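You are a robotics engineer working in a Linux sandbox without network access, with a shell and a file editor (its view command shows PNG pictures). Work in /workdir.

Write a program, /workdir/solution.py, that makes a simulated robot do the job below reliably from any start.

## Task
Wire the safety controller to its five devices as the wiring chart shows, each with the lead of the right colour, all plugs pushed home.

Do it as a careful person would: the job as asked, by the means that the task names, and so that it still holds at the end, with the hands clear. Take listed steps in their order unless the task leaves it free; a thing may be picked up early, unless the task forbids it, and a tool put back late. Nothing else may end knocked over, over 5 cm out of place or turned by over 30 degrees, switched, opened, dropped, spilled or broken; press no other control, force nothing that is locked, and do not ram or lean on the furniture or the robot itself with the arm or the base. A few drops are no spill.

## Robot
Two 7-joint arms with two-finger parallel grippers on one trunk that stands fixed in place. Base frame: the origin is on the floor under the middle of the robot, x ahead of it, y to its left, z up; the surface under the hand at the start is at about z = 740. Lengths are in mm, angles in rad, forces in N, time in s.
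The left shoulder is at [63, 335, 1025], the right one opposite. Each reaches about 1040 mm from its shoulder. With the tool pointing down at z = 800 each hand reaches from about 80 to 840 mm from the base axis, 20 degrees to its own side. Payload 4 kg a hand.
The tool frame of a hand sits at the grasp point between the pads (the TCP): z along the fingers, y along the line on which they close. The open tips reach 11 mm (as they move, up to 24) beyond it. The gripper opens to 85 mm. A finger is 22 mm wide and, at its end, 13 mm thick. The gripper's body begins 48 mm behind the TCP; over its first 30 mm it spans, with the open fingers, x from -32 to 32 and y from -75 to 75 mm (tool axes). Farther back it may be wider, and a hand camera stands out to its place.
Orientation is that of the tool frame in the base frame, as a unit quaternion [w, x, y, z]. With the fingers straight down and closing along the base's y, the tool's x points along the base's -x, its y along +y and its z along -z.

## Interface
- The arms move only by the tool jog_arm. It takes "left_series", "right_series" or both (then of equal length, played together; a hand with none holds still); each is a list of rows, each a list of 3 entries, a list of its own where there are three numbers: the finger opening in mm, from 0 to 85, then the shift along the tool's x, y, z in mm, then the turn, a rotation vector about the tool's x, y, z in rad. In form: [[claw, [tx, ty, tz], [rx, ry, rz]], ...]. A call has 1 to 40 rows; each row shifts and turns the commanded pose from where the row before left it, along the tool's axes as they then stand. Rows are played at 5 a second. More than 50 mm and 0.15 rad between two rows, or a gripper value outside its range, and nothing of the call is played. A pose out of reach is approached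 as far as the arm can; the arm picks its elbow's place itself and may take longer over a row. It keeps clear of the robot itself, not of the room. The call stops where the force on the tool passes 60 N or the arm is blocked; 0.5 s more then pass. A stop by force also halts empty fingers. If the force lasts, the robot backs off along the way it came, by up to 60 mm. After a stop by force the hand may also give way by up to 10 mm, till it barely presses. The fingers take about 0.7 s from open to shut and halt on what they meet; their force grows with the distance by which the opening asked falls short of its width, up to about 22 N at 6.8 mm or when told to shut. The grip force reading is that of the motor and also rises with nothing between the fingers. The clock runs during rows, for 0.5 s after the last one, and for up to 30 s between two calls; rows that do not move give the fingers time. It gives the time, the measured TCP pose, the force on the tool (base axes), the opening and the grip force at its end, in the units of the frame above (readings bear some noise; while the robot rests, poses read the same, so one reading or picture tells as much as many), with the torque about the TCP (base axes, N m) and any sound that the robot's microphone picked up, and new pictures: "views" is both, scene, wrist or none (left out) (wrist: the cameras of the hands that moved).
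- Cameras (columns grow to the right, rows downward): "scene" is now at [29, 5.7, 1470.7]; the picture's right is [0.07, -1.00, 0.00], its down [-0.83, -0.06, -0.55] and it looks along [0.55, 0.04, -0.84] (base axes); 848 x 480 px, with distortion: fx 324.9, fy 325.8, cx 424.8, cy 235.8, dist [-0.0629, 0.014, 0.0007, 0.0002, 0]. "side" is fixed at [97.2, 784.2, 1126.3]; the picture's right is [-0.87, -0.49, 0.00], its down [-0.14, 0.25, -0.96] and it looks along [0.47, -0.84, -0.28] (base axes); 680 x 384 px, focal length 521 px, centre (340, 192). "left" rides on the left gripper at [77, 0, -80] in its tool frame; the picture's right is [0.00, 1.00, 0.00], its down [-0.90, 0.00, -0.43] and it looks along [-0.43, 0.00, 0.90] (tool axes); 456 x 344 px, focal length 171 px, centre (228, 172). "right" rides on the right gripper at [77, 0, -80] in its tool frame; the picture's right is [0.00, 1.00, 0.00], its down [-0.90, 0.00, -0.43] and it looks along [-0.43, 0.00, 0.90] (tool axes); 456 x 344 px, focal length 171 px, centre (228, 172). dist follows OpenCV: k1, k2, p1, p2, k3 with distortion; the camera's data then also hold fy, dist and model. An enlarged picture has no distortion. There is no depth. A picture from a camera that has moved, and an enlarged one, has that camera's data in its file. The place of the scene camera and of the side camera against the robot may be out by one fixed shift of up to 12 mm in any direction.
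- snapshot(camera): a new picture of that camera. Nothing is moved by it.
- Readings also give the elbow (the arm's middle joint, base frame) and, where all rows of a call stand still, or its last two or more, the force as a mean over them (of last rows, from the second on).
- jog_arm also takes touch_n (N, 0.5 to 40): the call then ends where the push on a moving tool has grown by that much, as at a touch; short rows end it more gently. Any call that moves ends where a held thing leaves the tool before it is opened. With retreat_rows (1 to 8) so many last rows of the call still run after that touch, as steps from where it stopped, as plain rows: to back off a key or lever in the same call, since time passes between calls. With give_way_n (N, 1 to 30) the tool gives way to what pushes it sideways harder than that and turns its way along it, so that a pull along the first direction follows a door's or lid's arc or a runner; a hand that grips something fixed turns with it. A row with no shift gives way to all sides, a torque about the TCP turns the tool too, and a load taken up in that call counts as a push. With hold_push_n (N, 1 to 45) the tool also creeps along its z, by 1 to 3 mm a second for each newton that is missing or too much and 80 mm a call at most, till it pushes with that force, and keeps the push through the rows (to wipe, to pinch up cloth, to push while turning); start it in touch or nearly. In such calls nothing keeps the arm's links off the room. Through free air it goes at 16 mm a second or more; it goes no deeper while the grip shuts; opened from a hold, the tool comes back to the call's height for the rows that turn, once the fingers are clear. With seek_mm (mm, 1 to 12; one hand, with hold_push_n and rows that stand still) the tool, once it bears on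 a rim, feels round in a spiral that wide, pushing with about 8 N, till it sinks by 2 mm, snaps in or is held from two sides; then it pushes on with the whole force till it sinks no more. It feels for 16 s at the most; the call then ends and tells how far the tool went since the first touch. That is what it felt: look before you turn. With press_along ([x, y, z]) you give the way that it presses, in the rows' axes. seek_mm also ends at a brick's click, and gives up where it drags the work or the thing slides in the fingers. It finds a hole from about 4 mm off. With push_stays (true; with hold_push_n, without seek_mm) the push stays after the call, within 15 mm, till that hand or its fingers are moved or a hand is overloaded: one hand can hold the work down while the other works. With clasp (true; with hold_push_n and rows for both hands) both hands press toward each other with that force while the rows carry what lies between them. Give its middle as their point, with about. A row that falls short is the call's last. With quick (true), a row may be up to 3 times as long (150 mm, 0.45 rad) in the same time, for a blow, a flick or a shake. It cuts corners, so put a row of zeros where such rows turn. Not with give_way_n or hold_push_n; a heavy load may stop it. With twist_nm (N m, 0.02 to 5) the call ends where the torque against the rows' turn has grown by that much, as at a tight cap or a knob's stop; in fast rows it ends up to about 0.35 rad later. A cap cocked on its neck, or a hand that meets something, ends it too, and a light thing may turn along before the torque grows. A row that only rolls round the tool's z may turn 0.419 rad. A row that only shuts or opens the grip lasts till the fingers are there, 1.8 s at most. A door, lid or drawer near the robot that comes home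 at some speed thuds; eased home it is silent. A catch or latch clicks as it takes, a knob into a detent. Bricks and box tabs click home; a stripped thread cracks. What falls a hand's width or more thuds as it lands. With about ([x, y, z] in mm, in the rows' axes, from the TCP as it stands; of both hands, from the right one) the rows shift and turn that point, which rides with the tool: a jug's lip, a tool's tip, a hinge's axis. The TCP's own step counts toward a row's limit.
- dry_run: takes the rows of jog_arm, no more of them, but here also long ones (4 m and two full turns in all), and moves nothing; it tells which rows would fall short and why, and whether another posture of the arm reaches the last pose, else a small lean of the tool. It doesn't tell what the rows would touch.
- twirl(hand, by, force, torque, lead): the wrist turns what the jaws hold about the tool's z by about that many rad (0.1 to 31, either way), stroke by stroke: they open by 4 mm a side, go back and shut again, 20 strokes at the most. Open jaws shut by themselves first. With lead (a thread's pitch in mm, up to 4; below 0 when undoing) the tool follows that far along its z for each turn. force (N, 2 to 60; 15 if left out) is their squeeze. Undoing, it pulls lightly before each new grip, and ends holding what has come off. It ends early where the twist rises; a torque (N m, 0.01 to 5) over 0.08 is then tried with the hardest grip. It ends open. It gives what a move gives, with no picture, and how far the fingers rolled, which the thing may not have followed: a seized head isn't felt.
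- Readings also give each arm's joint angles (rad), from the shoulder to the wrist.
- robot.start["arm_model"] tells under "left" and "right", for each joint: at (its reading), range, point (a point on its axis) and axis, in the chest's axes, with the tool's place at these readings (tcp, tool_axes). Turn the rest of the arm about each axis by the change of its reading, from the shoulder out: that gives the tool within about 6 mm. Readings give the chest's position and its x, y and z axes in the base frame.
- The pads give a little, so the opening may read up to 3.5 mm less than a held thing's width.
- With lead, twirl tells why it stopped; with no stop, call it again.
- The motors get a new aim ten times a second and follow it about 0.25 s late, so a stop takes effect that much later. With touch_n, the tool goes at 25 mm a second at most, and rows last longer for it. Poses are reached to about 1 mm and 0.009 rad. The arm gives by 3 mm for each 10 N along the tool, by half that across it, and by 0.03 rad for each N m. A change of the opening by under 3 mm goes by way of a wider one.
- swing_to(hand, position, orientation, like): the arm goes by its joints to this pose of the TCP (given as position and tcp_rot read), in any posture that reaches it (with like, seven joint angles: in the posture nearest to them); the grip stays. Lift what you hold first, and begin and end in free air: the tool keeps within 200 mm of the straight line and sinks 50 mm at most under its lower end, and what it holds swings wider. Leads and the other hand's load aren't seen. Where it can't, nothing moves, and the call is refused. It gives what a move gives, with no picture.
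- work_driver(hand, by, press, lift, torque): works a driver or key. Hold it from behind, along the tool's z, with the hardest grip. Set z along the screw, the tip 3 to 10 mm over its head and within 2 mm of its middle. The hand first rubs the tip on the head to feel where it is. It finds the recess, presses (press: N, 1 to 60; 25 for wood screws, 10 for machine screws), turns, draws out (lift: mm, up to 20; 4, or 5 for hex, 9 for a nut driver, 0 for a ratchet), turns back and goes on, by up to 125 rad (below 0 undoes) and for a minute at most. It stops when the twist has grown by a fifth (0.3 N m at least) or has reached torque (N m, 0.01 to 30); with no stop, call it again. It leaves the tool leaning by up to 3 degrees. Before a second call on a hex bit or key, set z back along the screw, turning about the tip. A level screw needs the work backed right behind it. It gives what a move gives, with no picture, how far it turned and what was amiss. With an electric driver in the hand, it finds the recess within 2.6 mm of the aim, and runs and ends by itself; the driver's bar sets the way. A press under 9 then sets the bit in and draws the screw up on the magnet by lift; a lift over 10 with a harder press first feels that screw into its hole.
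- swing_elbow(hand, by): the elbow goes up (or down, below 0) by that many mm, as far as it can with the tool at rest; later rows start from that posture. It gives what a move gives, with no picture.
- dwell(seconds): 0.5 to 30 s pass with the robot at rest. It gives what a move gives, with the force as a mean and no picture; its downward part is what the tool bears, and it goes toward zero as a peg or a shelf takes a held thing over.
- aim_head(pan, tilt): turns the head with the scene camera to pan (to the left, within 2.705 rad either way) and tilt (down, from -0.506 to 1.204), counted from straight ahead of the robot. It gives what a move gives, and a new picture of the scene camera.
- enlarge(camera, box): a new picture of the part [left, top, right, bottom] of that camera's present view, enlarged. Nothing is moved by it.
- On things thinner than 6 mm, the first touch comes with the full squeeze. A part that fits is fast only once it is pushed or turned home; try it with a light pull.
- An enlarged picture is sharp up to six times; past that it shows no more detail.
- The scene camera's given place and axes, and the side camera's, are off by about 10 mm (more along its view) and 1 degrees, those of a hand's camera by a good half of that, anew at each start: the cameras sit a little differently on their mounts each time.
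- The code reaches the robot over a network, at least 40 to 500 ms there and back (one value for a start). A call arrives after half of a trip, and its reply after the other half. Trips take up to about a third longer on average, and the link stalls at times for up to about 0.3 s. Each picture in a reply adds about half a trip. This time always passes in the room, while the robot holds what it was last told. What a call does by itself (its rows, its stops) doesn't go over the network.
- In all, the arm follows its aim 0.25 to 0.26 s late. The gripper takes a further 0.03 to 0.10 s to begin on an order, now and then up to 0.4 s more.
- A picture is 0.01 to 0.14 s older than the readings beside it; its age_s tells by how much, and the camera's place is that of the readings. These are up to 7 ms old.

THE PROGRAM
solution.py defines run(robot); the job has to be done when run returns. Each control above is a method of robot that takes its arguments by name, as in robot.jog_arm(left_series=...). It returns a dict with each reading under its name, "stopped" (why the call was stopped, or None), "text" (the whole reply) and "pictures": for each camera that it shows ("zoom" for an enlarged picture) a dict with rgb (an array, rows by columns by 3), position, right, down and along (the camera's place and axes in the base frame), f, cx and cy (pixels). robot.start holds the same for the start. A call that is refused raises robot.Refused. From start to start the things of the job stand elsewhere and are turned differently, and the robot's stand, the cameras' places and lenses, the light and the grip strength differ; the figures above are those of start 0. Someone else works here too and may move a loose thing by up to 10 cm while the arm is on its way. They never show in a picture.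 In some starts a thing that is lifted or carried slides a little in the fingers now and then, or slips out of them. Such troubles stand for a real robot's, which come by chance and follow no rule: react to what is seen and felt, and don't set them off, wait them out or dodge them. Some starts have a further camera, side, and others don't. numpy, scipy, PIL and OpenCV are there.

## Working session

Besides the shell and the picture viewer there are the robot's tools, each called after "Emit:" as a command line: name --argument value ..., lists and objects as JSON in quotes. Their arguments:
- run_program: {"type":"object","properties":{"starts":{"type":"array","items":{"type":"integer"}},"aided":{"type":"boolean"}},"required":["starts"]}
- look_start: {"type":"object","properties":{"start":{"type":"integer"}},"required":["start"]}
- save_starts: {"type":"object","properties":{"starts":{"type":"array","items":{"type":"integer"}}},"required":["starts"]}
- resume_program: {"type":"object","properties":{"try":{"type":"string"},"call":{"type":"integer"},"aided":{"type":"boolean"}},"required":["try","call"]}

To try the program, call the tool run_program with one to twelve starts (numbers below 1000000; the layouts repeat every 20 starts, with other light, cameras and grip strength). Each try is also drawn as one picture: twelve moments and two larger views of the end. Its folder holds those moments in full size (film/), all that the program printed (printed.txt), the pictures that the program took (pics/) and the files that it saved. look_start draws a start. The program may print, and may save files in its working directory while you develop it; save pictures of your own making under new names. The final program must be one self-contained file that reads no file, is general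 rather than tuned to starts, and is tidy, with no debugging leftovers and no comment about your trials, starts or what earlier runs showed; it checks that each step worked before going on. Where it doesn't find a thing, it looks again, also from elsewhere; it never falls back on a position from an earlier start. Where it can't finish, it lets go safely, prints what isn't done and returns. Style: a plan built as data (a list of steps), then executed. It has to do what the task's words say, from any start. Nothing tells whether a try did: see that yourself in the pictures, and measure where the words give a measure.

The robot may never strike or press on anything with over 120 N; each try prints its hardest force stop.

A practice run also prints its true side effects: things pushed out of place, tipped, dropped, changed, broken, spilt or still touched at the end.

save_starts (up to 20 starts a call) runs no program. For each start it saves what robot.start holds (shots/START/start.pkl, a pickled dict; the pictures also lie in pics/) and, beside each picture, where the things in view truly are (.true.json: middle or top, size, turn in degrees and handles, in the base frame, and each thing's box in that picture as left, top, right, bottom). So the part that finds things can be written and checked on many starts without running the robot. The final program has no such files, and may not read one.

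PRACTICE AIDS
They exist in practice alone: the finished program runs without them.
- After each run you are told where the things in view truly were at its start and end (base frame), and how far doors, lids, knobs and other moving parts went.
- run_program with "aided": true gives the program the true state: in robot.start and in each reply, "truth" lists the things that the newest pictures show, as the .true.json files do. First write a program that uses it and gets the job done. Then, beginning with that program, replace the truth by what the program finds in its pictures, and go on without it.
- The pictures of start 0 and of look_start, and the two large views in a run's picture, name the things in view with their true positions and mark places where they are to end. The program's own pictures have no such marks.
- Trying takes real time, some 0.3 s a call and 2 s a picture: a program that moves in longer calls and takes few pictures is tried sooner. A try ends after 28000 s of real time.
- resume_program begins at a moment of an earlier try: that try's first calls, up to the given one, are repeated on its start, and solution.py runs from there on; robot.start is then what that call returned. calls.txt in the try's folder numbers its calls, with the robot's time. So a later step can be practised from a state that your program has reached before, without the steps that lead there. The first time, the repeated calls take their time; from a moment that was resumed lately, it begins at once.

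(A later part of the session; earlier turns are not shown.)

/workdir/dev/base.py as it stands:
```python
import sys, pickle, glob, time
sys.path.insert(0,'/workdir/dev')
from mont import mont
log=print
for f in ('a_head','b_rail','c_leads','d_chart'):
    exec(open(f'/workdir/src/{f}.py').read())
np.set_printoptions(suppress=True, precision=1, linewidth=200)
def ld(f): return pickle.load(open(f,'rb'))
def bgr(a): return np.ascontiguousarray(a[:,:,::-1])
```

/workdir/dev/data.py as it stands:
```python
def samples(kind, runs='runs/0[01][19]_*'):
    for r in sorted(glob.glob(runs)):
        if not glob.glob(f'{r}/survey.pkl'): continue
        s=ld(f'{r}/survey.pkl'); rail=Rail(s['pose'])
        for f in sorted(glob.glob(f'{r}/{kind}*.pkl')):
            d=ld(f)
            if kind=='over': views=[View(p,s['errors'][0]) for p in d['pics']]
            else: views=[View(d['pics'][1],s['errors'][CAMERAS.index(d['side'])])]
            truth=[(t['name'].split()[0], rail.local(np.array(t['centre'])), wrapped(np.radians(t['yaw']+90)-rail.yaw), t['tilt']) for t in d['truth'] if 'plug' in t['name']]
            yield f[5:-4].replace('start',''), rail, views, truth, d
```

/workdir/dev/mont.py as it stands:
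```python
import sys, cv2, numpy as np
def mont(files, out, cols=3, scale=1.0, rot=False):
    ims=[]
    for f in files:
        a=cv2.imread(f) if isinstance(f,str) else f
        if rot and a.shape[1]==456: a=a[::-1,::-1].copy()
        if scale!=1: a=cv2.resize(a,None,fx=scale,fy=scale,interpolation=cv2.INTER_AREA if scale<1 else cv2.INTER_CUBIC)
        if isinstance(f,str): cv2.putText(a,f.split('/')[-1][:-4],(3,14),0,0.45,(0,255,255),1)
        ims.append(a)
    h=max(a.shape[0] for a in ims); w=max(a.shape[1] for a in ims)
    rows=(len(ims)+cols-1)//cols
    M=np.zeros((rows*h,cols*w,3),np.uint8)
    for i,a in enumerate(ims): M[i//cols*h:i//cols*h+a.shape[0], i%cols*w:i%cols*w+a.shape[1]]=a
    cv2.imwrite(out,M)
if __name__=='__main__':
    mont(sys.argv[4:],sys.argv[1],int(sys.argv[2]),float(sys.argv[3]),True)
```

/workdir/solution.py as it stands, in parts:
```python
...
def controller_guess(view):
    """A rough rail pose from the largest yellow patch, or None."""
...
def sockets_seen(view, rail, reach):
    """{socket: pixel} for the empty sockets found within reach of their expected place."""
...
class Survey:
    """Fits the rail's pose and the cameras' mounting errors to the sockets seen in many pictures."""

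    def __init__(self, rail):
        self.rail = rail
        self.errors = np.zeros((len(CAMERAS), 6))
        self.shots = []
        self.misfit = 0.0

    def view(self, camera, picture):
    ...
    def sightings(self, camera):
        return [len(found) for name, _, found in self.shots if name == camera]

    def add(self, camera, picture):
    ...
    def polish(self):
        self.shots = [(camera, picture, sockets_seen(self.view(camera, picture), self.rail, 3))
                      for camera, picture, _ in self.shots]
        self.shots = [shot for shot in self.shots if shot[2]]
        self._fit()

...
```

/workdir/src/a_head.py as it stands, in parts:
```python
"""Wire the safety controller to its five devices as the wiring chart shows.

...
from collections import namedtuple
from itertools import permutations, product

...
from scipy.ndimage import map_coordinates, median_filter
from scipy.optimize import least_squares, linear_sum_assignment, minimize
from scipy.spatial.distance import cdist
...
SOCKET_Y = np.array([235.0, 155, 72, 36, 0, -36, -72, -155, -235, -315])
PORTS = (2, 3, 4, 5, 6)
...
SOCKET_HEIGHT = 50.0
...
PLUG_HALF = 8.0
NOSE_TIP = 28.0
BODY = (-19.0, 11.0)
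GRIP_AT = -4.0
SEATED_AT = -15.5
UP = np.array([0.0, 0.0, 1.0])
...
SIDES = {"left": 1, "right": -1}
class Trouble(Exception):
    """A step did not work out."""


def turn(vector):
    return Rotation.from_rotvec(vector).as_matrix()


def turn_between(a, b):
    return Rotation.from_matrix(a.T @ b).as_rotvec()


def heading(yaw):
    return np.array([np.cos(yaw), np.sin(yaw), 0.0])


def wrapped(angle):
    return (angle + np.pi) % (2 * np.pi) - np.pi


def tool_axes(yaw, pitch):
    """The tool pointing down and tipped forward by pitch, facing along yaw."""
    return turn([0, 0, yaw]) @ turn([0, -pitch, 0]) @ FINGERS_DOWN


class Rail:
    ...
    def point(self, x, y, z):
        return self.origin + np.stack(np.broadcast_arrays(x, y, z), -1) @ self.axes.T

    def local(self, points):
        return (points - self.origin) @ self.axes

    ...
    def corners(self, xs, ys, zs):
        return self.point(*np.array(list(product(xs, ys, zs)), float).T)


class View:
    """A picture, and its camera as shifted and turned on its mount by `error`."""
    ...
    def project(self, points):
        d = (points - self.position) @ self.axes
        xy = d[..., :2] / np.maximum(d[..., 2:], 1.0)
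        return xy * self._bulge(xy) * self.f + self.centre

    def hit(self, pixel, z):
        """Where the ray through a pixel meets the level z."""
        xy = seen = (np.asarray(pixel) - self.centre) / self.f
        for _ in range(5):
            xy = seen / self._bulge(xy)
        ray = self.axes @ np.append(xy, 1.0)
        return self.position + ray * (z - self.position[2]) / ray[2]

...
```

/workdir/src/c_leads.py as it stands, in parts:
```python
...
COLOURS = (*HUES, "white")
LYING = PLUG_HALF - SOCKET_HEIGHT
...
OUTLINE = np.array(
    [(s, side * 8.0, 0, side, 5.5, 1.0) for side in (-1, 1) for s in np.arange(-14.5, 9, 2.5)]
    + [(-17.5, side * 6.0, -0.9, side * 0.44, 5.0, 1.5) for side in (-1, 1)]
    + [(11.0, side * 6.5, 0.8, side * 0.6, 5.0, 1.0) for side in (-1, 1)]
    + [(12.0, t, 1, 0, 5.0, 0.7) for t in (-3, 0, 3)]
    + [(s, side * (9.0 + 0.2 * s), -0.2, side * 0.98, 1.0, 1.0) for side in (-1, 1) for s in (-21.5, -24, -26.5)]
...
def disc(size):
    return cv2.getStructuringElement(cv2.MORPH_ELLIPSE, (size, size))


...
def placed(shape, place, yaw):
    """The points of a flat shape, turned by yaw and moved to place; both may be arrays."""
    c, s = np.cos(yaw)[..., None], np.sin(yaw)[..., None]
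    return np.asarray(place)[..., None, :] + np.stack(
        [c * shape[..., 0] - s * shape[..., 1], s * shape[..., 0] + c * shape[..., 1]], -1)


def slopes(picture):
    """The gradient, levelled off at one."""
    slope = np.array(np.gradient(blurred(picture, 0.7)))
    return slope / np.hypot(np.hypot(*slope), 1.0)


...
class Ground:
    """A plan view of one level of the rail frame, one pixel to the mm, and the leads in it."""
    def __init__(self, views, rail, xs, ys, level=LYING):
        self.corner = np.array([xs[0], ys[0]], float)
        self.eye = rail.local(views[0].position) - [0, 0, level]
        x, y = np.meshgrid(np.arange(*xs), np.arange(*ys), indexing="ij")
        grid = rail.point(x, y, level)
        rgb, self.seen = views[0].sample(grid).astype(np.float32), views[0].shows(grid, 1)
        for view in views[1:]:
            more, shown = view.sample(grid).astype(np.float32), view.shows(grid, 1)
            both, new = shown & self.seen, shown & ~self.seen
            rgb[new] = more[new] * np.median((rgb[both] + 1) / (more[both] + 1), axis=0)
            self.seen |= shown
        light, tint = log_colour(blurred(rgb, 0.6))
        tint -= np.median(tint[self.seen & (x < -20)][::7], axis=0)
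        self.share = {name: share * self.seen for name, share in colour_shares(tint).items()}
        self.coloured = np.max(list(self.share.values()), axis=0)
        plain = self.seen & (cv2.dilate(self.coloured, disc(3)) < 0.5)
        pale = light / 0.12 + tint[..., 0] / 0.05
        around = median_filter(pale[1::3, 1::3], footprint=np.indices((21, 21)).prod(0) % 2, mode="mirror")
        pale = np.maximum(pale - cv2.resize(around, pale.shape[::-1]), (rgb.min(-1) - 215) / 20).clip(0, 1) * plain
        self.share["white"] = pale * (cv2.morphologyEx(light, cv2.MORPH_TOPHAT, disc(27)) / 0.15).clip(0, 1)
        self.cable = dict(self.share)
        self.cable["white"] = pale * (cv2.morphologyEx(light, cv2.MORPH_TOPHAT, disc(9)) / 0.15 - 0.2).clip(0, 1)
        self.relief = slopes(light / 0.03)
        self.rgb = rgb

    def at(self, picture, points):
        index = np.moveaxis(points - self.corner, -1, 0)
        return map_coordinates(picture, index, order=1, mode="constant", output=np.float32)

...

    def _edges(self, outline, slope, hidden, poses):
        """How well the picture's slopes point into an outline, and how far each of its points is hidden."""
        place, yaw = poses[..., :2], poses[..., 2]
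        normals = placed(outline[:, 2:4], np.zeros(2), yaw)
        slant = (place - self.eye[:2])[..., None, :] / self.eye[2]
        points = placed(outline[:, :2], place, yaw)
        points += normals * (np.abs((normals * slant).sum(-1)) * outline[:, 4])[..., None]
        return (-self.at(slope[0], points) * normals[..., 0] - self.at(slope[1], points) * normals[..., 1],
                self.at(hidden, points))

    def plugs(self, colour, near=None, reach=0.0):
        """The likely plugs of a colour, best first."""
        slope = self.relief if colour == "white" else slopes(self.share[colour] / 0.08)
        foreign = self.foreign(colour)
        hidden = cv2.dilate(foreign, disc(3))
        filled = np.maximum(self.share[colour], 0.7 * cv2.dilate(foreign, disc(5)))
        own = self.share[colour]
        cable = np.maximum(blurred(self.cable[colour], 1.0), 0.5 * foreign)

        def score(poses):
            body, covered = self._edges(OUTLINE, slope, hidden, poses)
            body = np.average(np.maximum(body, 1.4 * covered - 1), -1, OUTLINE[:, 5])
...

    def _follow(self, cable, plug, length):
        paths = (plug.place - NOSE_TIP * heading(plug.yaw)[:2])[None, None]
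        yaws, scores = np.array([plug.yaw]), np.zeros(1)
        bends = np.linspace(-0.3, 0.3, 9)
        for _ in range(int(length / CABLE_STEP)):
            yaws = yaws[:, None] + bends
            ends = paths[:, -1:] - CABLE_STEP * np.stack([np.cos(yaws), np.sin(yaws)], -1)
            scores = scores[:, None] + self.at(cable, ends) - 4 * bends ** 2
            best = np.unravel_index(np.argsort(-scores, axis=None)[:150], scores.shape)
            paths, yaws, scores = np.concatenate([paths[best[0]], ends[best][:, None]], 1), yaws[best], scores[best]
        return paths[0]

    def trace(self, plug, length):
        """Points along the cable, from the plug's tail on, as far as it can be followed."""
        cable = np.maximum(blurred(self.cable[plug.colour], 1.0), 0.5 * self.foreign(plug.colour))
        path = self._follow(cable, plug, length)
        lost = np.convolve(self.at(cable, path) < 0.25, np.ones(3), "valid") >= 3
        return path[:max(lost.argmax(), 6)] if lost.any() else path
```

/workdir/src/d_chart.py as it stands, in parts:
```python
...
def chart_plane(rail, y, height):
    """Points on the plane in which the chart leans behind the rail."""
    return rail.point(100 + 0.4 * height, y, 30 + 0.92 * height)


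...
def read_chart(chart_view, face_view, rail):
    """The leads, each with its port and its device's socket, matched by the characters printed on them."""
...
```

View /workdir/v/a.png

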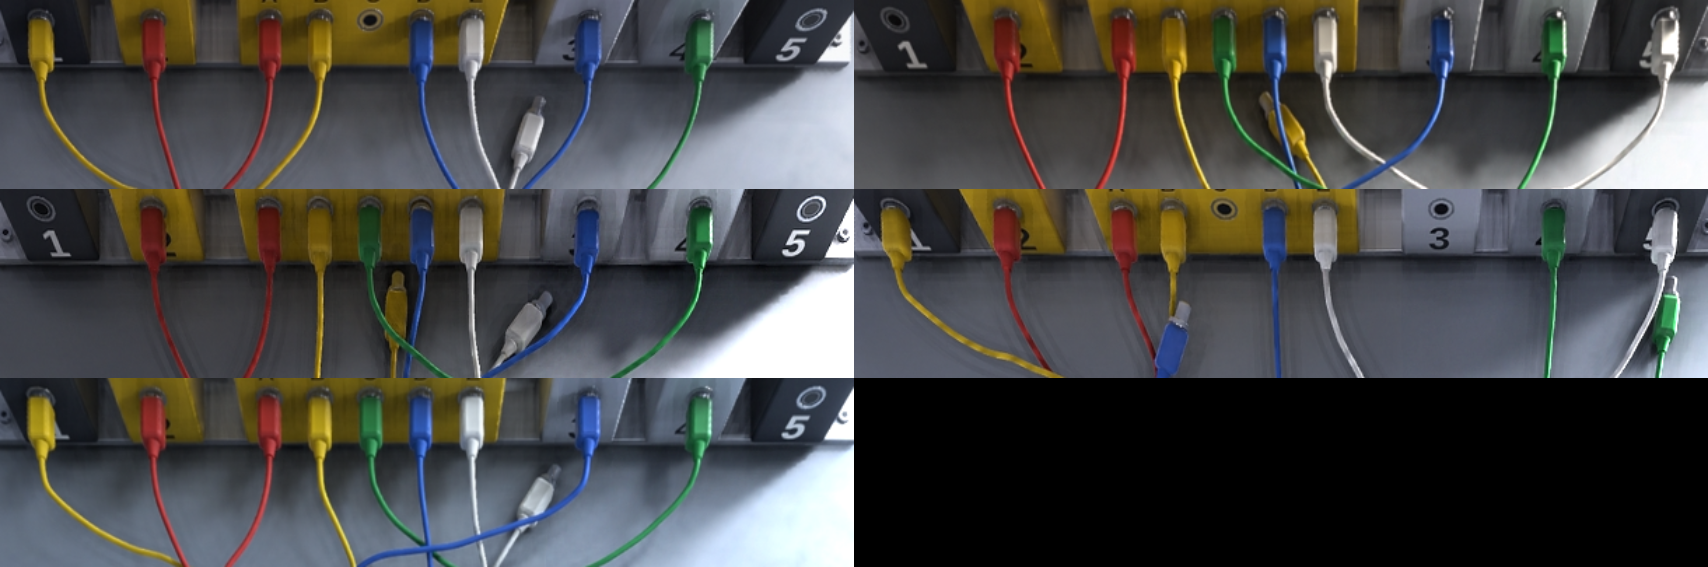

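```bash
cd /workdir && cat > dev/t12.py <<'E'
exec(open('/workdir/dev/base.py').read()); exec(open('/workdir/dev/data.py').read())
ims=[];n=0
for name,rail,views,truth,d in samples('near','runs/011_*'):
    n+=1
    if n%11!=int(sys.argv[1]): continue
    c=rail.local(np.array(d['target']['centre'])).round()
    g=Ground(views,rail,(c[0]-130,c[0]+60),(c[1]-90,c[1]+90))
    a=bgr(g.rgb.clip(0,255).astype(np.uint8)[::-1,::-1])
    b=np.dstack([g.cable['white'],g.share['white'],g.coloured])[::-1,::-1]
    ims.append(cv2.resize(np.hstack([a,(b*255).astype(np.uint8)]),None,fx=1.15,fy=1.15))
mont(ims[:16],'v/a.png',4)
E
python dev/t12.py 9
```

```text
(no output)
```

View /workdir/v/a.png

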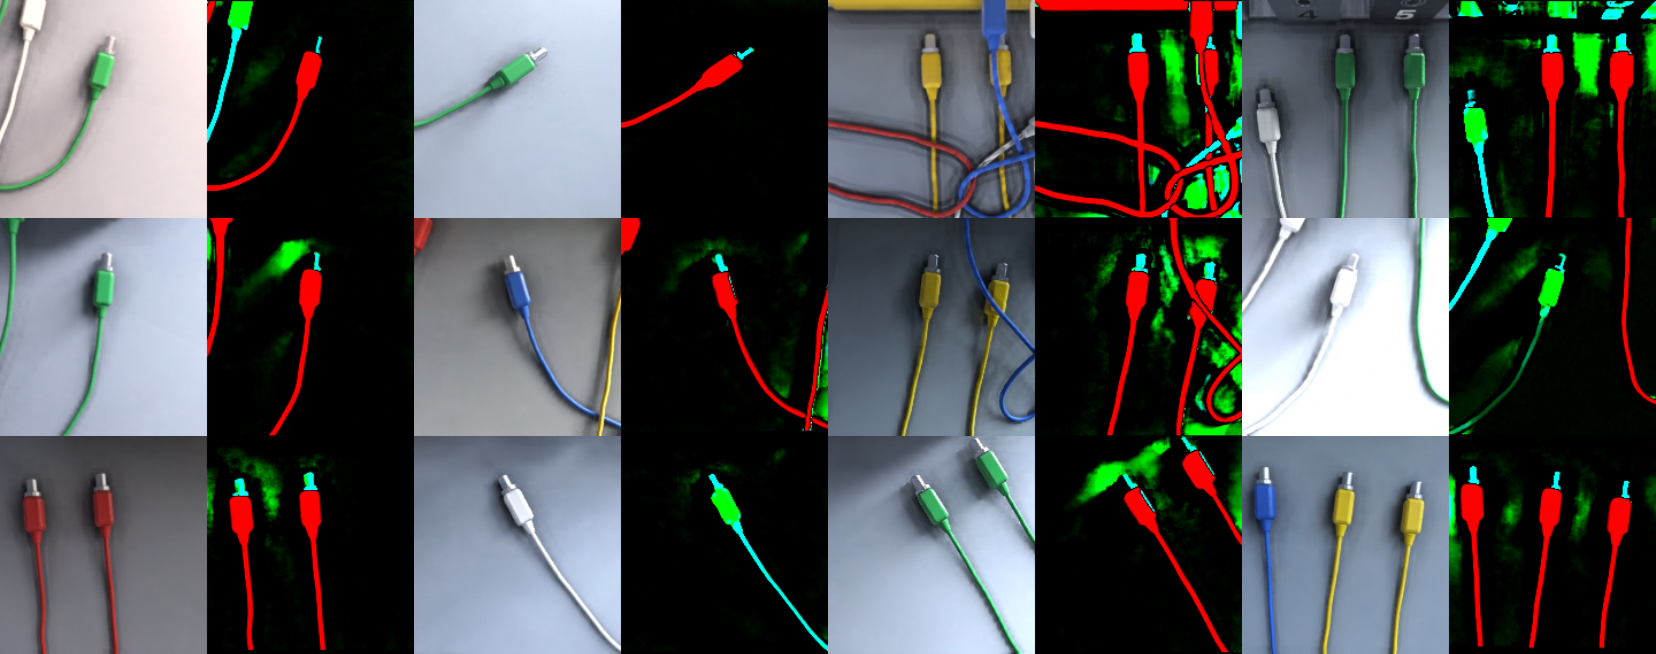

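```bash
cd /workdir && python - <<'E'
import re
p='src/c_leads.py'; s=open(p).read()
s=s.replace('''        self.cable["white"] = pale * (cv2.morphologyEx(light, cv2.MORPH_TOPHAT, disc(9)) / 0.15 - 0.2).clip(0, 1)
''','''        ridge = cv2.morphologyEx(light, cv2.MORPH_TOPHAT, disc(9))
        headroom = np.log(261.0) - (light - ridge)
        self.cable["white"] = pale * (ridge / (0.8 * headroom).clip(0.04, 0.15) - 0.2).clip(0, 1)
''')
s=s.replace("        self.rgb = rgb\n","        self.rgb = rgb  # DEV\n")
s=s.replace('''    def _edges(self''','''    def stroke(self, points, width):
        """A mask of the line through the points."""
        pixels = (points - self.corner)[:, ::-1].round().astype(np.int32)
        return cv2.polylines(np.zeros(self.seen.shape, np.uint8), [pixels], False, 1, width) > 0

    def _slope(self, colour):
        return self.relief if colour == "white" else slopes(self.share[colour] / 0.08)

    def _edges(self''')
s=s.replace('''        slope = self.relief if colour == "white" else slopes(self.share[colour] / 0.08)
        foreign = self.foreign(colour)''','''        slope, foreign = self._slope(colour), self.foreign(colour)''')
s=s.replace('''    def _follow(self''','''    def plug_in_socket(self, colour, socket):
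        """How far a plug of this colour stands out from its home in the socket; None if there is none."""
        out = np.arange(-5.0, 16.0, 0.5)
        poses = np.column_stack(np.broadcast_arrays(SEATED_AT - out, SOCKET_Y[socket], 0.0))
        fits = np.average(self._edges(OUTLINE, self._slope(colour), self.coloured, poses)[0], -1, OUTLINE[:, 5])
        return out[fits.argmax()] if fits.max() > 0.3 else None

    def _follow(self''')
open(p,'w').write(s)
E
cat > src/e_hand.py <<'E'


# ---------------------------------------------------------------- the hands

ELBOW_OUT = [-0.9, 0.6, -1.5, 1.7, 0.6, 1.45, 2.3]
PARK = np.array([330.0, 460.0, 1080.0])
OPEN = 85.0
SHOULDER = np.array([63.0, 335.0, 1025.0])
WRIST_BEHIND_TCP = 310.0
WRIST_REACH = 722.0
FINGER_TIP = 24.0
FINGER_HALF_WIDTH = 11.0
# The gripper along the tool's z: z, extent on the camera's side, extent on the other side, half its span.
HULL = np.array([(-140, 100, 48, 76), (-62, 100, 38, 76), (-48, 34, 34, 72), (-32, 20, 20, 49),
                 (-15, 14, 14, 35), (FINGER_TIP, 11, 11, 26)])


def leeway(side, points, yaw, pitch):
    """By how many mm an arm can do better than put its tool there; below zero it can't."""
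    yaw = yaw * SIDES[side] + 0 * points[..., 0]
    offset = points * [1, SIDES[side], 1] - SHOULDER
    fingers = np.stack([np.sin(pitch) * np.cos(yaw), np.sin(pitch) * np.sin(yaw), 0 * yaw - np.cos(pitch)], -1)
    inmost = np.maximum(-1.0, np.arctan2(offset[..., 1], offset[..., 0]) - 0.7)
    return np.minimum(WRIST_REACH - np.linalg.norm(offset - WRIST_BEHIND_TCP * fingers, axis=-1),
                      150 * np.minimum(yaw - inmost, 1.7 - yaw))


def clashes(position, axes, solids, margin=4.0):
    """Whether any of the solid points lies within the gripper."""
    x, y, z = ((solids - position) @ axes).T
    behind, ahead, span = (np.interp(z, HULL[:, 0], extent) + margin for extent in HULL[:, 1:].T)
    return bool(((z < FINGER_TIP) & (x < behind) & (-x < ahead) & (np.abs(y) < span)).any())


class Hand:
    """One arm. `aim` and `aim_axes` are where its tool would rest with no load on it."""

    def __init__(self, robot, side):
        self.robot, self.side = robot, side
        self.reply = robot.start
        self.aim, self.aim_axes = self.position, self.axes
        self.opening = min(self.width, OPEN)
        self.parked = False

    @property
    def position(self):
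        return np.array(self.reply[f"{self.side}_position"], float)

    @property
    def axes(self):
        return Rotation.from_quat(np.roll(self.reply[f"{self.side}_tcp_rot"], -1)).as_matrix()

    @property
    def width(self):
        return self.reply[f"{self.side}_width"]

    def heard(self, sound):
        return any(line.startswith("heard") and sound in line for line in self.reply["text"].splitlines())

    def rows(self, path, step, turn_step):
        """Rows that lead from the present aim through the poses of the path."""
        rows, position, axes = [], self.aim, self.aim_axes
        for goal, goal_axes in path:
            shift, spin = goal - position, turn_between(axes, goal_axes)
            count = int(np.ceil(max(1, np.linalg.norm(shift) / step, np.linalg.norm(spin) / turn_step)))
            for i in range(count):
                now = axes @ turn(spin * i / count)
                rows.append([float(self.opening), (now.T @ shift / count).tolist(), (spin / count).tolist()])
            position, axes = goal, goal_axes
        return rows

    def still(self, count):
        return [[float(self.opening), [0.0] * 3, [0.0] * 3]] * count

    def reaches(self, path):
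        rows = self.rows(path, 150, 0.8)[:40]
        text = self.robot.dry_run(**{f"{self.side}_series": rows})["text"]
        log('  dry', self.side, text[:150])  # DEV
        return text.startswith("every")

    def play(self, rows, **options):
        """Plays rows; returns why they were stopped, or None."""
        self.parked = False
        for first in range(0, len(rows), 40):
            self.reply = self.robot.jog_arm(**{f"{self.side}_series": rows[first:first + 40]}, **options)
            log('     ', self.side, 't', self.reply['clock'], 'p', self.position, 'F', self.reply[self.side + '_ft_force'], 'w', self.width, self.reply['stopped'], [l for l in self.reply['text'].split('\n') if l.startswith('heard')], options.get('touch_n', ''))  # DEV
            if self.reply["stopped"]:
                self.aim, self.aim_axes = self.position, self.axes
                return self.reply["stopped"]
        return None

    def follow(self, path, step=40, rest=0, **options):
        rows = self.rows(path, step, min(0.12, step / 150)) + self.still(rest)
        self.aim, self.aim_axes = path[-1]
        return self.play(rows, **options)

    def move(self, position, axes=None, **options):
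        return self.follow([(position, self.aim_axes if axes is None else axes)], **options)

    def travel(self, position, axes=None, **options):
        """A move through free air that has to arrive."""
        for _ in range(3):
            stopped = self.move(position, axes, **options)
            if not stopped:
                return
            if "left the tool" not in stopped:
                break
        raise Trouble(f"the {self.side} hand was stopped: {stopped}")

    def grip(self, opening):
        self.opening = opening
        self.play(self.still(4))

    def park(self):
        """Takes the hand out of the head's view, with the elbow out so that the wrist can turn both ways."""
        if self.parked:
            return
        position, axes = PARK * [1, SIDES[self.side], 1], tool_axes(0.2 * SIDES[self.side], 0.0)
        self.travel(position, axes)
        orientation = np.roll(Rotation.from_matrix(axes).as_quat(), 1)
        try:
            self.reply = self.robot.swing_to(hand=self.side, position=position.tolist(),
                                             orientation=orientation.tolist(), like=ELBOW_OUT)
        except self.robot.Refused:
            self.aim, self.aim_axes = self.position, self.axes
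        self.parked = True
E
cat > src/f_holds.py <<'E'


# ---------------------------------------------------------------- where to take hold

# How a part of a lead is gripped: the tool's pitch, the opening, the tips' height while still shut, the widths held.
Grip = namedtuple("Grip", "pitch opening entry widths")
BY_PLUG = Grip(0.25, 26.0, 18.5, (14.0, 18.0))
BY_CABLE = Grip(0.05, 16.0, 11.0, (1.5, 7.5))

Hold = namedtuple("Hold", "cost grip place yaw gap")
Pick = namedtuple("Pick", "cost side hold")
Shift = namedtuple("Shift", "cost side hold place yaw plug_place")

# Discs that have to be free: along, across, radius.
OVER_PLUG = np.array([(-38, 0, 6), (-28, 0, 8), (-18, 0, 12), (-8, 0, 16), (0, 0, 16), (10, 0, 12), (24, 0, 8)], float)
ON_PLUG = np.array([(s, 0, 5) for s in range(-26, 27, 4)], float)
SHUT_FINGERS = np.array([(-3, 0, 15), (3, 0, 15)], float)
CARRY_HEIGHTS = (120.0, 160.0)


def open_fingers(grip):
    return np.array([(s, side * (grip.opening / 2 + 6.5), 8) for s in (-5, 5) for side in (-1, 1)])


def tool_pose(rail, hold):
    """Where the tool stands to grip there, with the finger tips hold.gap above the table."""
    axes, pitch = tool_axes(rail.yaw + hold.yaw, hold.grip.pitch), hold.grip.pitch
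    depth = FINGER_TIP - (PLUG_HALF - hold.gap - FINGER_HALF_WIDTH * np.sin(pitch)) / np.cos(pitch)
    return rail.point(*hold.place, LYING) - depth * axes[:, 2], axes


def carrying_leeway(rail, side, place, yaw, socket):
    """An arm's leeway for lifting a plug that lies so and putting it into the socket."""
    lifted = rail.point(place[..., 0] - 15, place[..., 1], 80.0)
    seated = rail.point(SEATED_AT, SOCKET_Y[socket], 20.0)
    return np.minimum(leeway(side, lifted, rail.yaw + yaw, BY_PLUG.pitch),
                      leeway(side, seated, rail.yaw, BY_PLUG.pitch))


class Spot:
    """A loose plug seen from above, and the room that everything else leaves around it."""

    def __init__(self, ground, plug, rail, seated, failures):
        self.ground, self.plug, self.rail, self.failures = ground, plug, rail, failures
        self.cable = ground.trace(plug, 190.0)
        own = self._body(plug, 23) | ground.stroke(self.cable, 11)
        there = {name: cv2.morphologyEx((share > 0.5).astype(np.uint8), cv2.MORPH_OPEN, disc(3)) > 0
                 for name, share in ground.cable.items()}
        for other in ground.plugs("white"):
            there["white"] |= self._body(other, 16) & (other.score > 0.6)
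        there["white"] &= ~self._body(plug, 23)
        there[plug.colour] &= ~own
        anything = np.any(list(there.values()), axis=0)
        plugs = cv2.morphologyEx(anything.astype(np.uint8), cv2.MORPH_OPEN, disc(13)) > 0
        hanging = np.any([there[name] & (name in seated.values()) for name in there], axis=0)
        self.room, self.room_from_plugs, self.room_from_hanging = (
            cv2.distanceTransform((~taken & ground.seen).astype(np.uint8), cv2.DIST_L2, 5)
            for taken in (anything, plugs, hanging))
        self.solids = np.concatenate(
            [rail.corners([-4], np.arange(-370, 300, 15), np.arange(-50, 85, 15))]
            + [rail.corners([-52, -40, -25, -10], SOCKET_Y[k] + np.array([-6, 6]), [-8, 8]) for k in seated])

    def _body(self, plug, width):
        return self.ground.stroke(placed(np.array([[-20.0, 0], [22, 0]]), plug.place, plug.yaw), width)

    def _crowding(self, room, discs, place, yaw, margin=0.0):
        """How deep anything reaches into the discs."""
        return (discs[:, 2] + margin - self.ground.at(room, placed(discs, place, yaw))).max(-1).clip(0)

    def _tried(self, place):
        return sum(8 * np.exp(-((place - failed) ** 2).sum(-1) / 14 ** 2) for failed in self.failures)

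    def _plug_hold(self):
        place, yaw = self.plug.place + GRIP_AT * heading(self.plug.yaw)[:2], self.plug.yaw
        pads = open_fingers(BY_PLUG)
        cost = (2 * self._crowding(self.room_from_hanging, SHUT_FINGERS, place, yaw)
                + 3 * self._crowding(self.room_from_plugs, pads, place, yaw)
                + 2 * self._crowding(self.room, ON_PLUG[3:-5], self.plug.place, yaw))
        gap = 6.5 if self._crowding(self.room, pads, place, yaw) > 0 else 1.5
        return Hold(cost + self._tried(place), BY_PLUG, place, yaw, gap)

    def _cable_holds(self):
        for i in range(3, len(self.cable) - 2, 2):
            place, (dx, dy) = self.cable[i], self.cable[i - 2] - self.cable[i + 2]
            yaw = np.arctan2(dy, dx)
            cost = (2 * self._crowding(self.room, SHUT_FINGERS, place, yaw)
                    + self._crowding(self.room, open_fingers(BY_CABLE), place, yaw))
            yield Hold(1 + 0.15 * (i - 3) + cost + self._tried(place), BY_CABLE, place, yaw, 0.5)

    def _fits(self, hold):
        return not clashes(*tool_pose(self.rail, hold), self.solids)

    def picks(self, socket):
        """The ways to lift the plug and take it straight to the socket."""
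        hold, plug = self._plug_hold(), self.plug
        cost = (hold.cost + self._crowding(self.room_from_hanging, OVER_PLUG, plug.place, plug.yaw)
                + self._crowding(self.room, ON_PLUG, plug.place, plug.yaw))
        spare = {side: carrying_leeway(self.rail, side, plug.place, plug.yaw, socket) for side in SIDES}
        return [Pick(cost + np.exp(-spare[side] / 30), side, hold) for side in SIDES
                if spare[side] > -15 and self._fits(hold)]

    def shifts(self, socket):
        """The ways to draw the plug along the table to a better place, one for each hold and hand."""
        holds = [self._plug_hold(), *self._cable_holds()]
        holds += [hold._replace(yaw=wrapped(hold.yaw + np.pi)) for hold in holds]
        return [shift for hold in holds if self._fits(hold) for side in SIDES
                for shift in self._best_shift(hold, side, socket)]

    def _best_shift(self, hold, side, socket):
        def spare(place, yaw):
            return leeway(side, self.rail.point(place[..., 0], place[..., 1], 30.0), self.rail.yaw + yaw, hold.grip.pitch)

        if spare(hold.place, hold.yaw) < 0:
            return []
        lever = self.plug.place - hold.place
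        slack = max(0.0, np.linalg.norm(lever) - 50) / 100
        spins = np.unique(np.clip(-self.plug.yaw * np.array([0, 0.5, 1]), -2.0, 2.0)) if slack < 0.3 else [0.0]
        moves = np.array(list(product(range(-130, 51, 10), range(-120, 121, 10), spins)))
        step, spin = moves[:, :2], moves[:, 2]
        place, yaw = hold.place + step, hold.yaw + spin
        plug_place, plug_yaw = placed(lever[None], place, spin)[:, 0], self.plug.yaw + spin

        trailing = -heading(np.arctan2(lever[1], lever[0]))[:2]
        astray = np.linalg.norm(step - (step @ trailing).clip(0)[:, None] * trailing, axis=1)
        way = hold.place + np.linspace(0.2, 1, 12)[:, None] * step[:, None]
        carried = np.max([carrying_leeway(self.rail, arm, plug_place, plug_yaw, socket) for arm in SIDES], axis=0)
        cost = (hold.cost + 0.02 * np.linalg.norm(step, axis=1) + 0.25 * slack * astray
                + 0.7 * self._crowding(self.room, OVER_PLUG, plug_place, plug_yaw, 9.0)
                + 0.7 * (14 - self.ground.at(self.room_from_hanging, way).min(-1)).clip(0)
                + 0.5 * (18 - self.ground.at(self.room_from_plugs, way).min(-1)).clip(0)
                + 0.15 * (plug_place[:, 0] + 95).clip(0) + 0.3 * (-270 - plug_place[:, 0]).clip(0)
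                + 0.15 * (np.abs(plug_place[:, 1] + 40) - 400).clip(0)
                + 1.5 * np.abs(plug_yaw) + 0.2 * (20 - carried).clip(0, 100) + self._tried(plug_place))
        useful = (np.linalg.norm(step, axis=1) + 50 * np.abs(spin) > 15) & (spare(place, yaw) > 0)
        for i in np.flatnonzero(useful)[np.argsort(cost[useful])][:20]:
            if all(self._fits(hold._replace(place=hold.place + part * step[i], yaw=hold.yaw + part * spin[i]))
                   for part in (1.0, 0.7, 0.35)):
                return [Shift(cost[i], side, hold, place[i], yaw[i], plug_place[i])]
        return []


# ---------------------------------------------------------------- in which order


def finished_shape(lead):
    """Roughly where a lead hangs once both its plugs are in."""
    a, b = SOCKET_Y[list(lead.sockets)]
    bulge = 4 / 3 * np.sqrt(max(205 ** 2 - (a - b) ** 2 / 4, 0.0))
    t = np.linspace(0, 1, 60)
    return np.column_stack([SEATED_AT - NOSE_TIP - 3 * bulge * t * (1 - t), a + (b - a) * t * t * (3 - 2 * t)])


def wiring_order(leads, loose, ground):
    """Leads that lie on top come first, and finished ones cover as few loose plugs as may be."""
    def harm(first, later):
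        covered = sum(np.exp(-(cdist(finished_shape(first), [plug.place]).min() / 28) ** 2)
                      for plug in loose[later.colour])
        on_top = (ground.cable[later.colour] > 0.6) & (ground.cable[first.colour] < 0.3)
        crossing = sum((ground.stroke(ground.trace(plug, 220.0), 1) & on_top).sum() for plug in loose[first.colour])
        return covered + 0.7 * min(1.0, crossing / 8)

    harms = {pair: harm(*pair) for pair in permutations(leads, 2)}
    return min(permutations(leads), key=lambda order: sum(harms[pair] for pair in combinations(order, 2)))
E
cat > src/g_job.py <<'E'


# ---------------------------------------------------------------- the job

Step = namedtuple("Step", "text action arguments")

HEAD_POSES = ((0.0, 0.9), (0.15, 0.8), (-0.15, 1.0))
# Views of the sockets for the left hand, mirrored for the right: place in the rail frame, yaw, pitch.
SURVEY_POSES = (((-140, 70, 130), 0.0, 0.55), ((-90, 100, 75), -0.6, 0.45), ((-90, 30, 75), 0.5, 0.45),
                ((-110, 80, 40), 0.0, 0.8), ((-60, 120, 60), 0.0, 0.2))
# Views of a plug, the steepest first: the tool's place ahead of it, its height over the sockets, its pitch.
LOOK_POSES = ((20, 165, 0.0), (-15, 140, 0.0), (-45, 120, 0.1), (-80, 100, 0.2))
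SEARCH_PLACES = [np.array(place, float) for place in product((-90, -230), (330, 130, -70, -270, -430))]
ATTEMPTS = 9
ROUNDS = 4


class Job:
    def __init__(self, robot):
        self.robot = robot
        self.hands = {side: Hand(robot, side) for side in SIDES}
        self.survey = self.head_picture = None
        self.leads = []
        self.seated = {}
        self.pressed = set()
        self.failures = {colour: [] for colour in COLOURS}

    @property
    def rail(self):
        return self.survey.rail

    def use(self, side):
        """The hand of that side, with the other one out of its way."""
        for hand in self.hands.values():
            if hand.side != side:
                hand.park()
        return self.hands.get(side)

    def clear_hands(self):
        self.use(None)

    def let_go(self):
        for hand in self.hands.values():
            if not hand.parked:
                hand.grip(BY_PLUG.opening)
                hand.move(hand.aim - 90 * hand.aim_axes[:, 2], step=15)

    # Looking

    def enlarged(self, camera, view, points):
        uv = view.project(points)
        box = np.concatenate([np.clip(uv.min(0), 0, view.size - 20), np.clip(uv.max(0), 20, view.size)])
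        return self.robot.enlarge(camera=camera, box=[int(v) for v in box.round()])["pictures"]["zoom"]

    def head_view(self, points):
        self.clear_hands()
        return self.survey.view("scene", self.enlarged("scene", self.survey.view("scene", self.head_picture), points))

    def find_rail(self):
        for pan, tilt in HEAD_POSES:
            self.head_picture = self.robot.aim_head(pan=pan, tilt=tilt)["pictures"]["scene"]
            guess = controller_guess(View(self.head_picture))
            if guess:
                self.survey = Survey(guess)
                self.survey.add("scene", self.head_view(guess.corners([0, 50], [-380, 300], [-50, 90])).picture)
                if self.survey.shots:
                    return
        raise Trouble("the controller's sockets are not in sight")

    def measure_rail(self):
        for side, sign in SIDES.items():
            hand = self.use(side)
            for (x, y, z), yaw, pitch in SURVEY_POSES:
                hand.travel(self.rail.point(x, sign * y - 30, z), tool_axes(sign * yaw, pitch), rest=2, views="wrist")
                self.survey.add(side, hand.reply["pictures"][side])
        self.survey.polish()
        log('rail', self.rail.pose * [1, 1, 1, 57.3], self.survey.misfit, [''.join(map(str, f)) for _, _, f in self.survey.shots])  # DEV
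        keep('survey', dict(full=self.head_picture, shots=self.survey.shots, errors=self.survey.errors, pose=self.rail.pose))  # DEV
        if self.survey.misfit > 1.5 or min(len(self.survey.sightings(side)) for side in SIDES) < 2:
            raise Trouble("the views of the sockets don't agree")

    def study_chart(self):
        chart = self.head_view(chart_plane(self.rail, *np.meshgrid([300.0, -370], [-40.0, 300])).reshape(-1, 3))
        faces = self.head_view(self.rail.corners([0], [-350, 270], [-50, 50]))
        self.leads = read_chart(chart, faces, self.rail)

    def overview(self):
        """Plan views of the table and of the sockets' level."""
        views = [self.head_view(np.concatenate([self.rail.corners([-345, 10], ys, [-50]), self.rail.corners([0], ys, [35])]))
                 for ys in ([-70, 450], [-530, -10])]
        keep('over', dict(pics=[v.picture for v in views]))  # DEV
        return (Ground(views, self.rail, (-345, 10), (-530, 450)),
                Ground(views, self.rail, (-120, 15), (-345, 265), level=0.0))

    def loose_plugs(self, ground, lead):
        count = sum(socket not in self.seated for socket in lead.sockets)
        return ground.plugs(lead.colour)[:count] if count else []

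    def look_from_above(self, colour, place, side):
        """The best loose plug of that colour around the place, or None."""
        rail = self.rail
        for (ahead, height, pitch), arm in product(LOOK_POSES, sorted(SIDES, key=lambda arm: arm != side)):
            position = rail.point(place[0] + ahead, place[1], height)
            if leeway(arm, position, rail.yaw, pitch) > 0:
                break
        else:
            return None
        hand = self.use(arm)
        hand.opening = 0.0
        hand.travel(position, tool_axes(rail.yaw, pitch), rest=2, views="wrist")
        xs, ys = (round(place[0]) - 165, min(round(place[0]) + 85, 10)), (round(place[1]) - 150, round(place[1]) + 150)
        picture = self.enlarged(arm, self.survey.view(arm, hand.reply["pictures"][arm]), rail.corners(xs, ys, [LYING]))
        view = self.survey.view(arm, picture)
        ground = Ground([view], rail, xs, ys)
        in_sockets = [rail.local(view.hit(view.project(rail.point(SEATED_AT, SOCKET_Y[k], 0.0)), rail.table + PLUG_HALF))[:2]
                      for k, name in self.seated.items() if name == colour]
        plugs = [plug for plug in ground.plugs(colour, place, 140.0) if plug.score > 0.4 and plug.place[0] < -10
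                 and all(np.linalg.norm(plug.place - seen) > 14 for seen in in_sockets)]
        keep('near', dict(side=arm, pic=picture, xs=xs, ys=ys, colour=colour, place=place, seated=dict(self.seated), failures=list(self.failures[colour])))  # DEV
        log('  look', arm, place, pitch, [(p.place, round(p.yaw, 2), round(p.score, 2)) for p in plugs])  # DEV
        if not plugs:
            return None
        plug = max(plugs, key=lambda plug: plug.score - np.linalg.norm(plug.place - place) / 120)
        return Spot(ground, plug, rail, self.seated, self.failures[colour])

    def find_plug(self, lead, socket, table):
        """A close view of the plug for this socket: the left plug for the left socket, so that the lead stays untwisted."""
        plugs = sorted(self.loose_plugs(table, lead), key=lambda plug: plug.place[1], reverse=socket == lead.sockets[0])
        for place, yaw in [(plug.place, plug.yaw) for plug in plugs] + [(place, 0.0) for place in SEARCH_PLACES]:
            side = max(SIDES, key=lambda arm: carrying_leeway(self.rail, arm, place, yaw, socket))
            spot = self.look_from_above(lead.colour, place, side)
            if spot and np.linalg.norm(spot.plug.place - place) > 35:
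                spot = self.look_from_above(lead.colour, spot.plug.place, side)
            if spot:
                return spot
        raise NotFound(f"no loose {lead.colour} plug is in sight")

    # Handling

    def take_hold(self, hand, hold):
        """Comes down with the fingers shut, so that they pass between the cables, and opens just above the lead."""
        position, axes = tool_pose(self.rail, hold)
        hand.opening = 0.0
        hand.travel(position + 75 * UP, axes, step=25)
        hand.move(position + (hold.grip.entry - hold.gap) * UP, step=6, touch_n=5)
        hand.grip(hold.grip.opening)
        hand.move(position, step=4, touch_n=5)
        log('  down', hand.position - position)  # DEV
        hand.grip(0.0)
        if not hold.grip.widths[0] < hand.width < hold.grip.widths[1]:
            raise Trouble(f"the fingers closed to {hand.width} mm")

    def put_down(self, hand, position, axes, opening):
        if hand.aim[2] > position[2] + 20:
            hand.follow([(np.append(position[:2], hand.aim[2]), axes), (position + 15 * UP, axes)], step=20, touch_n=7)
        hand.move(np.append(hand.aim[:2], position[2]), step=4, touch_n=5)
        hand.grip(opening)
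        hand.travel(hand.aim + 85 * UP, step=20)

    def shift_path(self, shift):
        start, start_axes = tool_pose(self.rail, shift.hold)
        end, end_axes = tool_pose(self.rail, shift.hold._replace(place=shift.place, yaw=shift.yaw))
        return [(start + 8 * UP, start_axes), (end + 8 * UP, end_axes)]

    def shift(self, shift):
        hand, path = self.use(shift.side), self.shift_path(shift)
        self.take_hold(hand, shift.hold)
        stopped = hand.follow(path, step=10, touch_n=4)
        self.put_down(hand, path[-1][0] - 8 * UP, hand.aim_axes, shift.hold.grip.opening)
        if stopped:
            raise Trouble("the lead caught on something")

    def carry_path(self, start, start_axes, seat, height):
        """Straight up, across above the other leads, and down in front of the socket."""
        inward, axes = self.rail.axes[:, 0], tool_axes(self.rail.yaw, BY_PLUG.pitch)
        level = self.rail.table + FINGER_TIP + height
        return [(start + 50 * UP, start_axes), (np.append((start - 20 * inward)[:2], level), start_axes),
                (np.append((seat - 45 * inward)[:2], level), axes), (seat - 22 * inward + 30 * UP, axes),
                (seat - 17 * inward, axes)]

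    def seat(self, socket, plug_in_tool):
        """Where the tool stands when the plug that it holds is home."""
        return self.rail.point(SEATED_AT + GRIP_AT, SOCKET_Y[socket], 0.0) - tool_axes(self.rail.yaw, BY_PLUG.pitch) @ plug_in_tool

    def push_home(self, hand):
        hand.play(hand.still(2), hold_push_n=16, seek_mm=5, press_along=(hand.aim_axes.T @ self.rail.axes[:, 0]).tolist())
        hand.aim, hand.aim_axes = hand.position, hand.axes
        return hand.heard("snap")

    def leave_plug(self, hand):
        hand.grip(22.0)
        hand.travel(hand.aim - 70 * hand.aim_axes[:, 2], step=15)

    def plug_in(self, pick, height, colour, socket):
        hand = self.use(pick.side)
        self.take_hold(hand, pick.hold)
        start, start_axes = hand.aim, hand.aim_axes
        seat = self.seat(socket, hand.axes.T @ (self.rail.point(*pick.hold.place, LYING) - hand.position) * [1, 0, 1])
        path = self.carry_path(start, start_axes, seat, height)
        stopped = hand.follow(path[:-1], step=20, touch_n=4) or hand.move(*path[-1], step=6, rest=1, touch_n=8)
        if hand.width < BY_PLUG.widths[0] - 3:
            raise Trouble("the plug slipped out of the fingers")
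        if stopped or not self.push_home(hand):
            log('  depth', self.rail.local(hand.position) - self.rail.local(seat), stopped)  # DEV
            if self.rail.local(hand.aim)[0] > self.rail.local(path[-2][0])[0] and hand.aim[2] < path[-2][0][2]:
                hand.follow([(hand.aim - 25 * self.rail.axes[:, 0], hand.aim_axes), path[-3]], step=12)
            self.put_down(hand, start, start_axes, BY_PLUG.opening)
            raise Trouble("the lead caught on something" if stopped else "the plug did not snap in")
        log('  depth', self.rail.local(hand.position) - self.rail.local(seat), 'snap')  # DEV
        self.seated[socket] = colour
        self.leave_plug(hand)

    def press_home(self, colour, socket, out):
        """Grips a plug that stands out of its socket and pushes it the rest of the way."""
        seat, axes = self.seat(socket, np.array([0, 0, 20.0])), tool_axes(self.rail.yaw, BY_PLUG.pitch)
        hand = self.use(max(SIDES, key=lambda arm: leeway(arm, seat, self.rail.yaw, BY_PLUG.pitch)))
        position = seat - max(out, 0.0) * self.rail.axes[:, 0]
        hand.opening = 22.0
        hand.travel(position - 110 * axes[:, 2], axes)
        hand.move(position, step=8, touch_n=5)
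        hand.grip(0.0)
        if not BY_PLUG.widths[0] < hand.width < BY_PLUG.widths[1]:
            raise Trouble(f"the fingers closed to {hand.width} mm")
        snapped = self.push_home(hand)
        moved = (hand.position - position) @ self.rail.axes[:, 0]
        log('  pressed', colour, socket, out, snapped, moved)  # DEV
        if snapped or (socket in self.seated and out < 5):
            self.seated[socket] = colour
            self.pressed.add(socket)
            self.leave_plug(hand)
            return
        self.seated.pop(socket, None)
        hand.move(hand.aim - 30 * self.rail.axes[:, 0], step=6)
        self.put_down(hand, self.rail.point(-130.0, SOCKET_Y[socket], FINGER_TIP + 3 - SOCKET_HEIGHT), axes, BY_PLUG.opening)
        raise Trouble("the plug did not snap in")

    def best_way(self, spot, lead, socket, shifted):
        """The cheapest pick or shift that the arm can really do, and the height to carry the plug at."""
        wanted = CARRY_HEIGHTS[any(k in self.seated for k in lead.sockets)]
        ways = spot.picks(socket)
        if not ways or min(way.cost for way in ways) > 1.5:
            ways += [way._replace(cost=way.cost + 2 * shifted) for way in spot.shifts(socket)]
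        for way in sorted(ways, key=lambda way: way.cost)[:10]:
            hand, (start, axes) = self.use(way.side), tool_pose(self.rail, way.hold)
            approach = [(start + 75 * UP, axes), (start, axes)]
            if isinstance(way, Shift):
                if hand.reaches(approach + self.shift_path(way)):
                    return way, None
                continue
            seat = self.seat(socket, np.array([0, 0, 20.0]))
            for height in (wanted, 90.0):
                if hand.reaches(approach + self.carry_path(start, axes, seat, height) + [(seat, tool_axes(self.rail.yaw, BY_PLUG.pitch))]):
                    return way, height
        raise Trouble(f"the {lead.colour} plug is out of reach")

    def connect(self, lead, socket):
        shifted, spot, way = 0, None, None
        for _ in range(ATTEMPTS):
            try:
                if spot is None:
                    table, sockets = self.overview()
                    out = sockets.plug_in_socket(lead.colour, socket)
                    if out is not None:
                        return self.press_home(lead.colour, socket, out)
                    spot = self.find_plug(lead, socket, table)
                way, height = self.best_way(spot, lead, socket, shifted)
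                log('==', lead.colour, socket, spot.plug.place, round(spot.plug.yaw, 2), type(way).__name__, way.side, round(way.cost, 1), 'plug' if way.hold.grip is BY_PLUG else 'cable', way.hold.place, round(way.hold.yaw, 2), way.hold.gap, height or (way.place - way.hold.place, round(way.yaw - way.hold.yaw, 2)))  # DEV
                if isinstance(way, Pick):
                    return self.plug_in(way, height, lead.colour, socket)
                shifted += 1
                self.shift(way)
                spot, way = self.look_from_above(lead.colour, way.plug_place, way.side), None
            except NotFound:
                raise
            except Trouble as trouble:
                log('  trouble', trouble)  # DEV
                print(lead.colour, socket, str(trouble)[:50])  # DEV
                if way:
                    self.failures[lead.colour].append(way.hold.place)
                if socket in self.seated:
                    return None
                spot = way = None
                self.let_go()
        raise Trouble("the plug would not go in")

    # Planning

    def wiring_plan(self):
        """The steps that are still needed, going by a fresh look at the sockets and the table."""
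        table, sockets = self.overview()
        faces = self.head_view(self.rail.corners([0], [-350, 270], [-50, 50]))
        empty = sockets_seen(faces, self.rail, 3)
        plan = []
        for lead in self.leads:
            for socket in lead.sockets:
                out = sockets.plug_in_socket(lead.colour, socket)
                log('  check', lead.colour, socket, out, socket in empty) if self.seated else None  # DEV
                if socket in empty:
                    self.seated.pop(socket, None)
                    self.pressed.discard(socket)
                elif socket in self.seated and out is not None and out > (5.0 if socket in self.pressed else 2.6):
                    plan.append(Step(f"press the {lead.colour} plug home", self.press_home, (lead.colour, socket, out)))
        loose = {lead.colour: self.loose_plugs(table, lead) for lead in self.leads}
        for lead in wiring_order(self.leads, loose, table):
            goes_right = sum(plug.place[1] for plug in loose[lead.colour]) > SOCKET_Y[list(lead.sockets)].sum()
            for socket in sorted(lead.sockets, reverse=bool(goes_right)):
                if socket not in self.seated:
                    where = "controller" if socket in PORTS else "device"
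                    plan.append(Step(f"plug the {lead.colour} lead into its {where}", self.connect, (lead, socket)))
        log('order', [(s.arguments[0][0], s.arguments[1]) for s in plan])  # DEV
        return plan


def carry_out(job, plan):
    """Runs the steps in turn; returns those that failed, each with the reason."""
    failed = []
    for step in plan:
        try:
            step.action(*step.arguments)
        except (Trouble, job.robot.Refused) as trouble:
            failed.append((step, trouble))
            log('  FAILED', step.text, trouble)  # DEV
            job.let_go()
    return failed


def run(robot):
    job = Job(robot)
    preparation = [Step("take the hands out of view", job.clear_hands, ()),
                   Step("find the controller and the devices", job.find_rail, ()),
                   Step("measure the sockets", job.measure_rail, ()),
                   Step("read the chart", job.study_chart, ())]
    try:
        for step in preparation:
            if carry_out(job, [step]) and carry_out(job, [step]):
                raise Trouble(f"could not {step.text}")
        plan = job.wiring_plan()
        for _ in range(ROUNDS):
            if plan:
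                carry_out(job, plan)
                plan = job.wiring_plan()
        for step in plan:
            print("Not done:", step.text)
        if not plan:
            print("All five leads are wired and their plugs are home.", job.hands['left'].reply['clock'])
    except (Trouble, robot.Refused) as trouble:
        print("The wiring is not finished:", trouble)
        job.let_go()
    carry_out(job, [Step("take the hands clear", job.clear_hands, ())])
E
python - <<'E'
p='/workdir/src/a_head.py'; s=open(p).read()
s=s.replace("from itertools import permutations, product","from itertools import combinations, permutations, product")
s=s.replace("linear_sum_assignment, minimize","linear_sum_assignment")
s=s.replace("BODY = (-19.0, 11.0)\n","")
s=s.replace('''    """A step did not work out."""
''','''    """A step did not work out."""


class NotFound(Trouble):
    """A thing was looked for everywhere."""
''')
open(p,'w').write(s)
E
cat > dev/devlog.py <<'E'


import pickle
np.set_printoptions(suppress=True, precision=1, linewidth=200)
LOG = open('log.txt', 'w')
COUNT = [0]
def log(*a):
    print(*a, file=LOG, flush=True)
def keep(name, thing):
    if name != 'survey':
        COUNT[0] += 1; name = f'{name}{COUNT[0]:03d}'; log('  kept', name)
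    pickle.dump(thing, open(name + '.pkl', 'wb'))
E
cat > build.sh <<'E'
#!/bin/bash
# dev build: ./build.sh ; final build: ./build.sh final
cd /workdir
if [ "$1" = final ]; then cat src/*.py | grep -v '# DEV$' > solution.py
else cat src/a_head.py dev/devlog.py src/[b-z]_*.py > solution.py; fi
python -m py_compile solution.py
E
./build.sh; python -m pyflakes solution.py 2>&1 | head; df -h /workdir | tail -1; du -sh runs
```

```text
python3.13: No module named pyflakes
/dev/vda        252G  3.6G   78G   5% /
2.1G	runs
```

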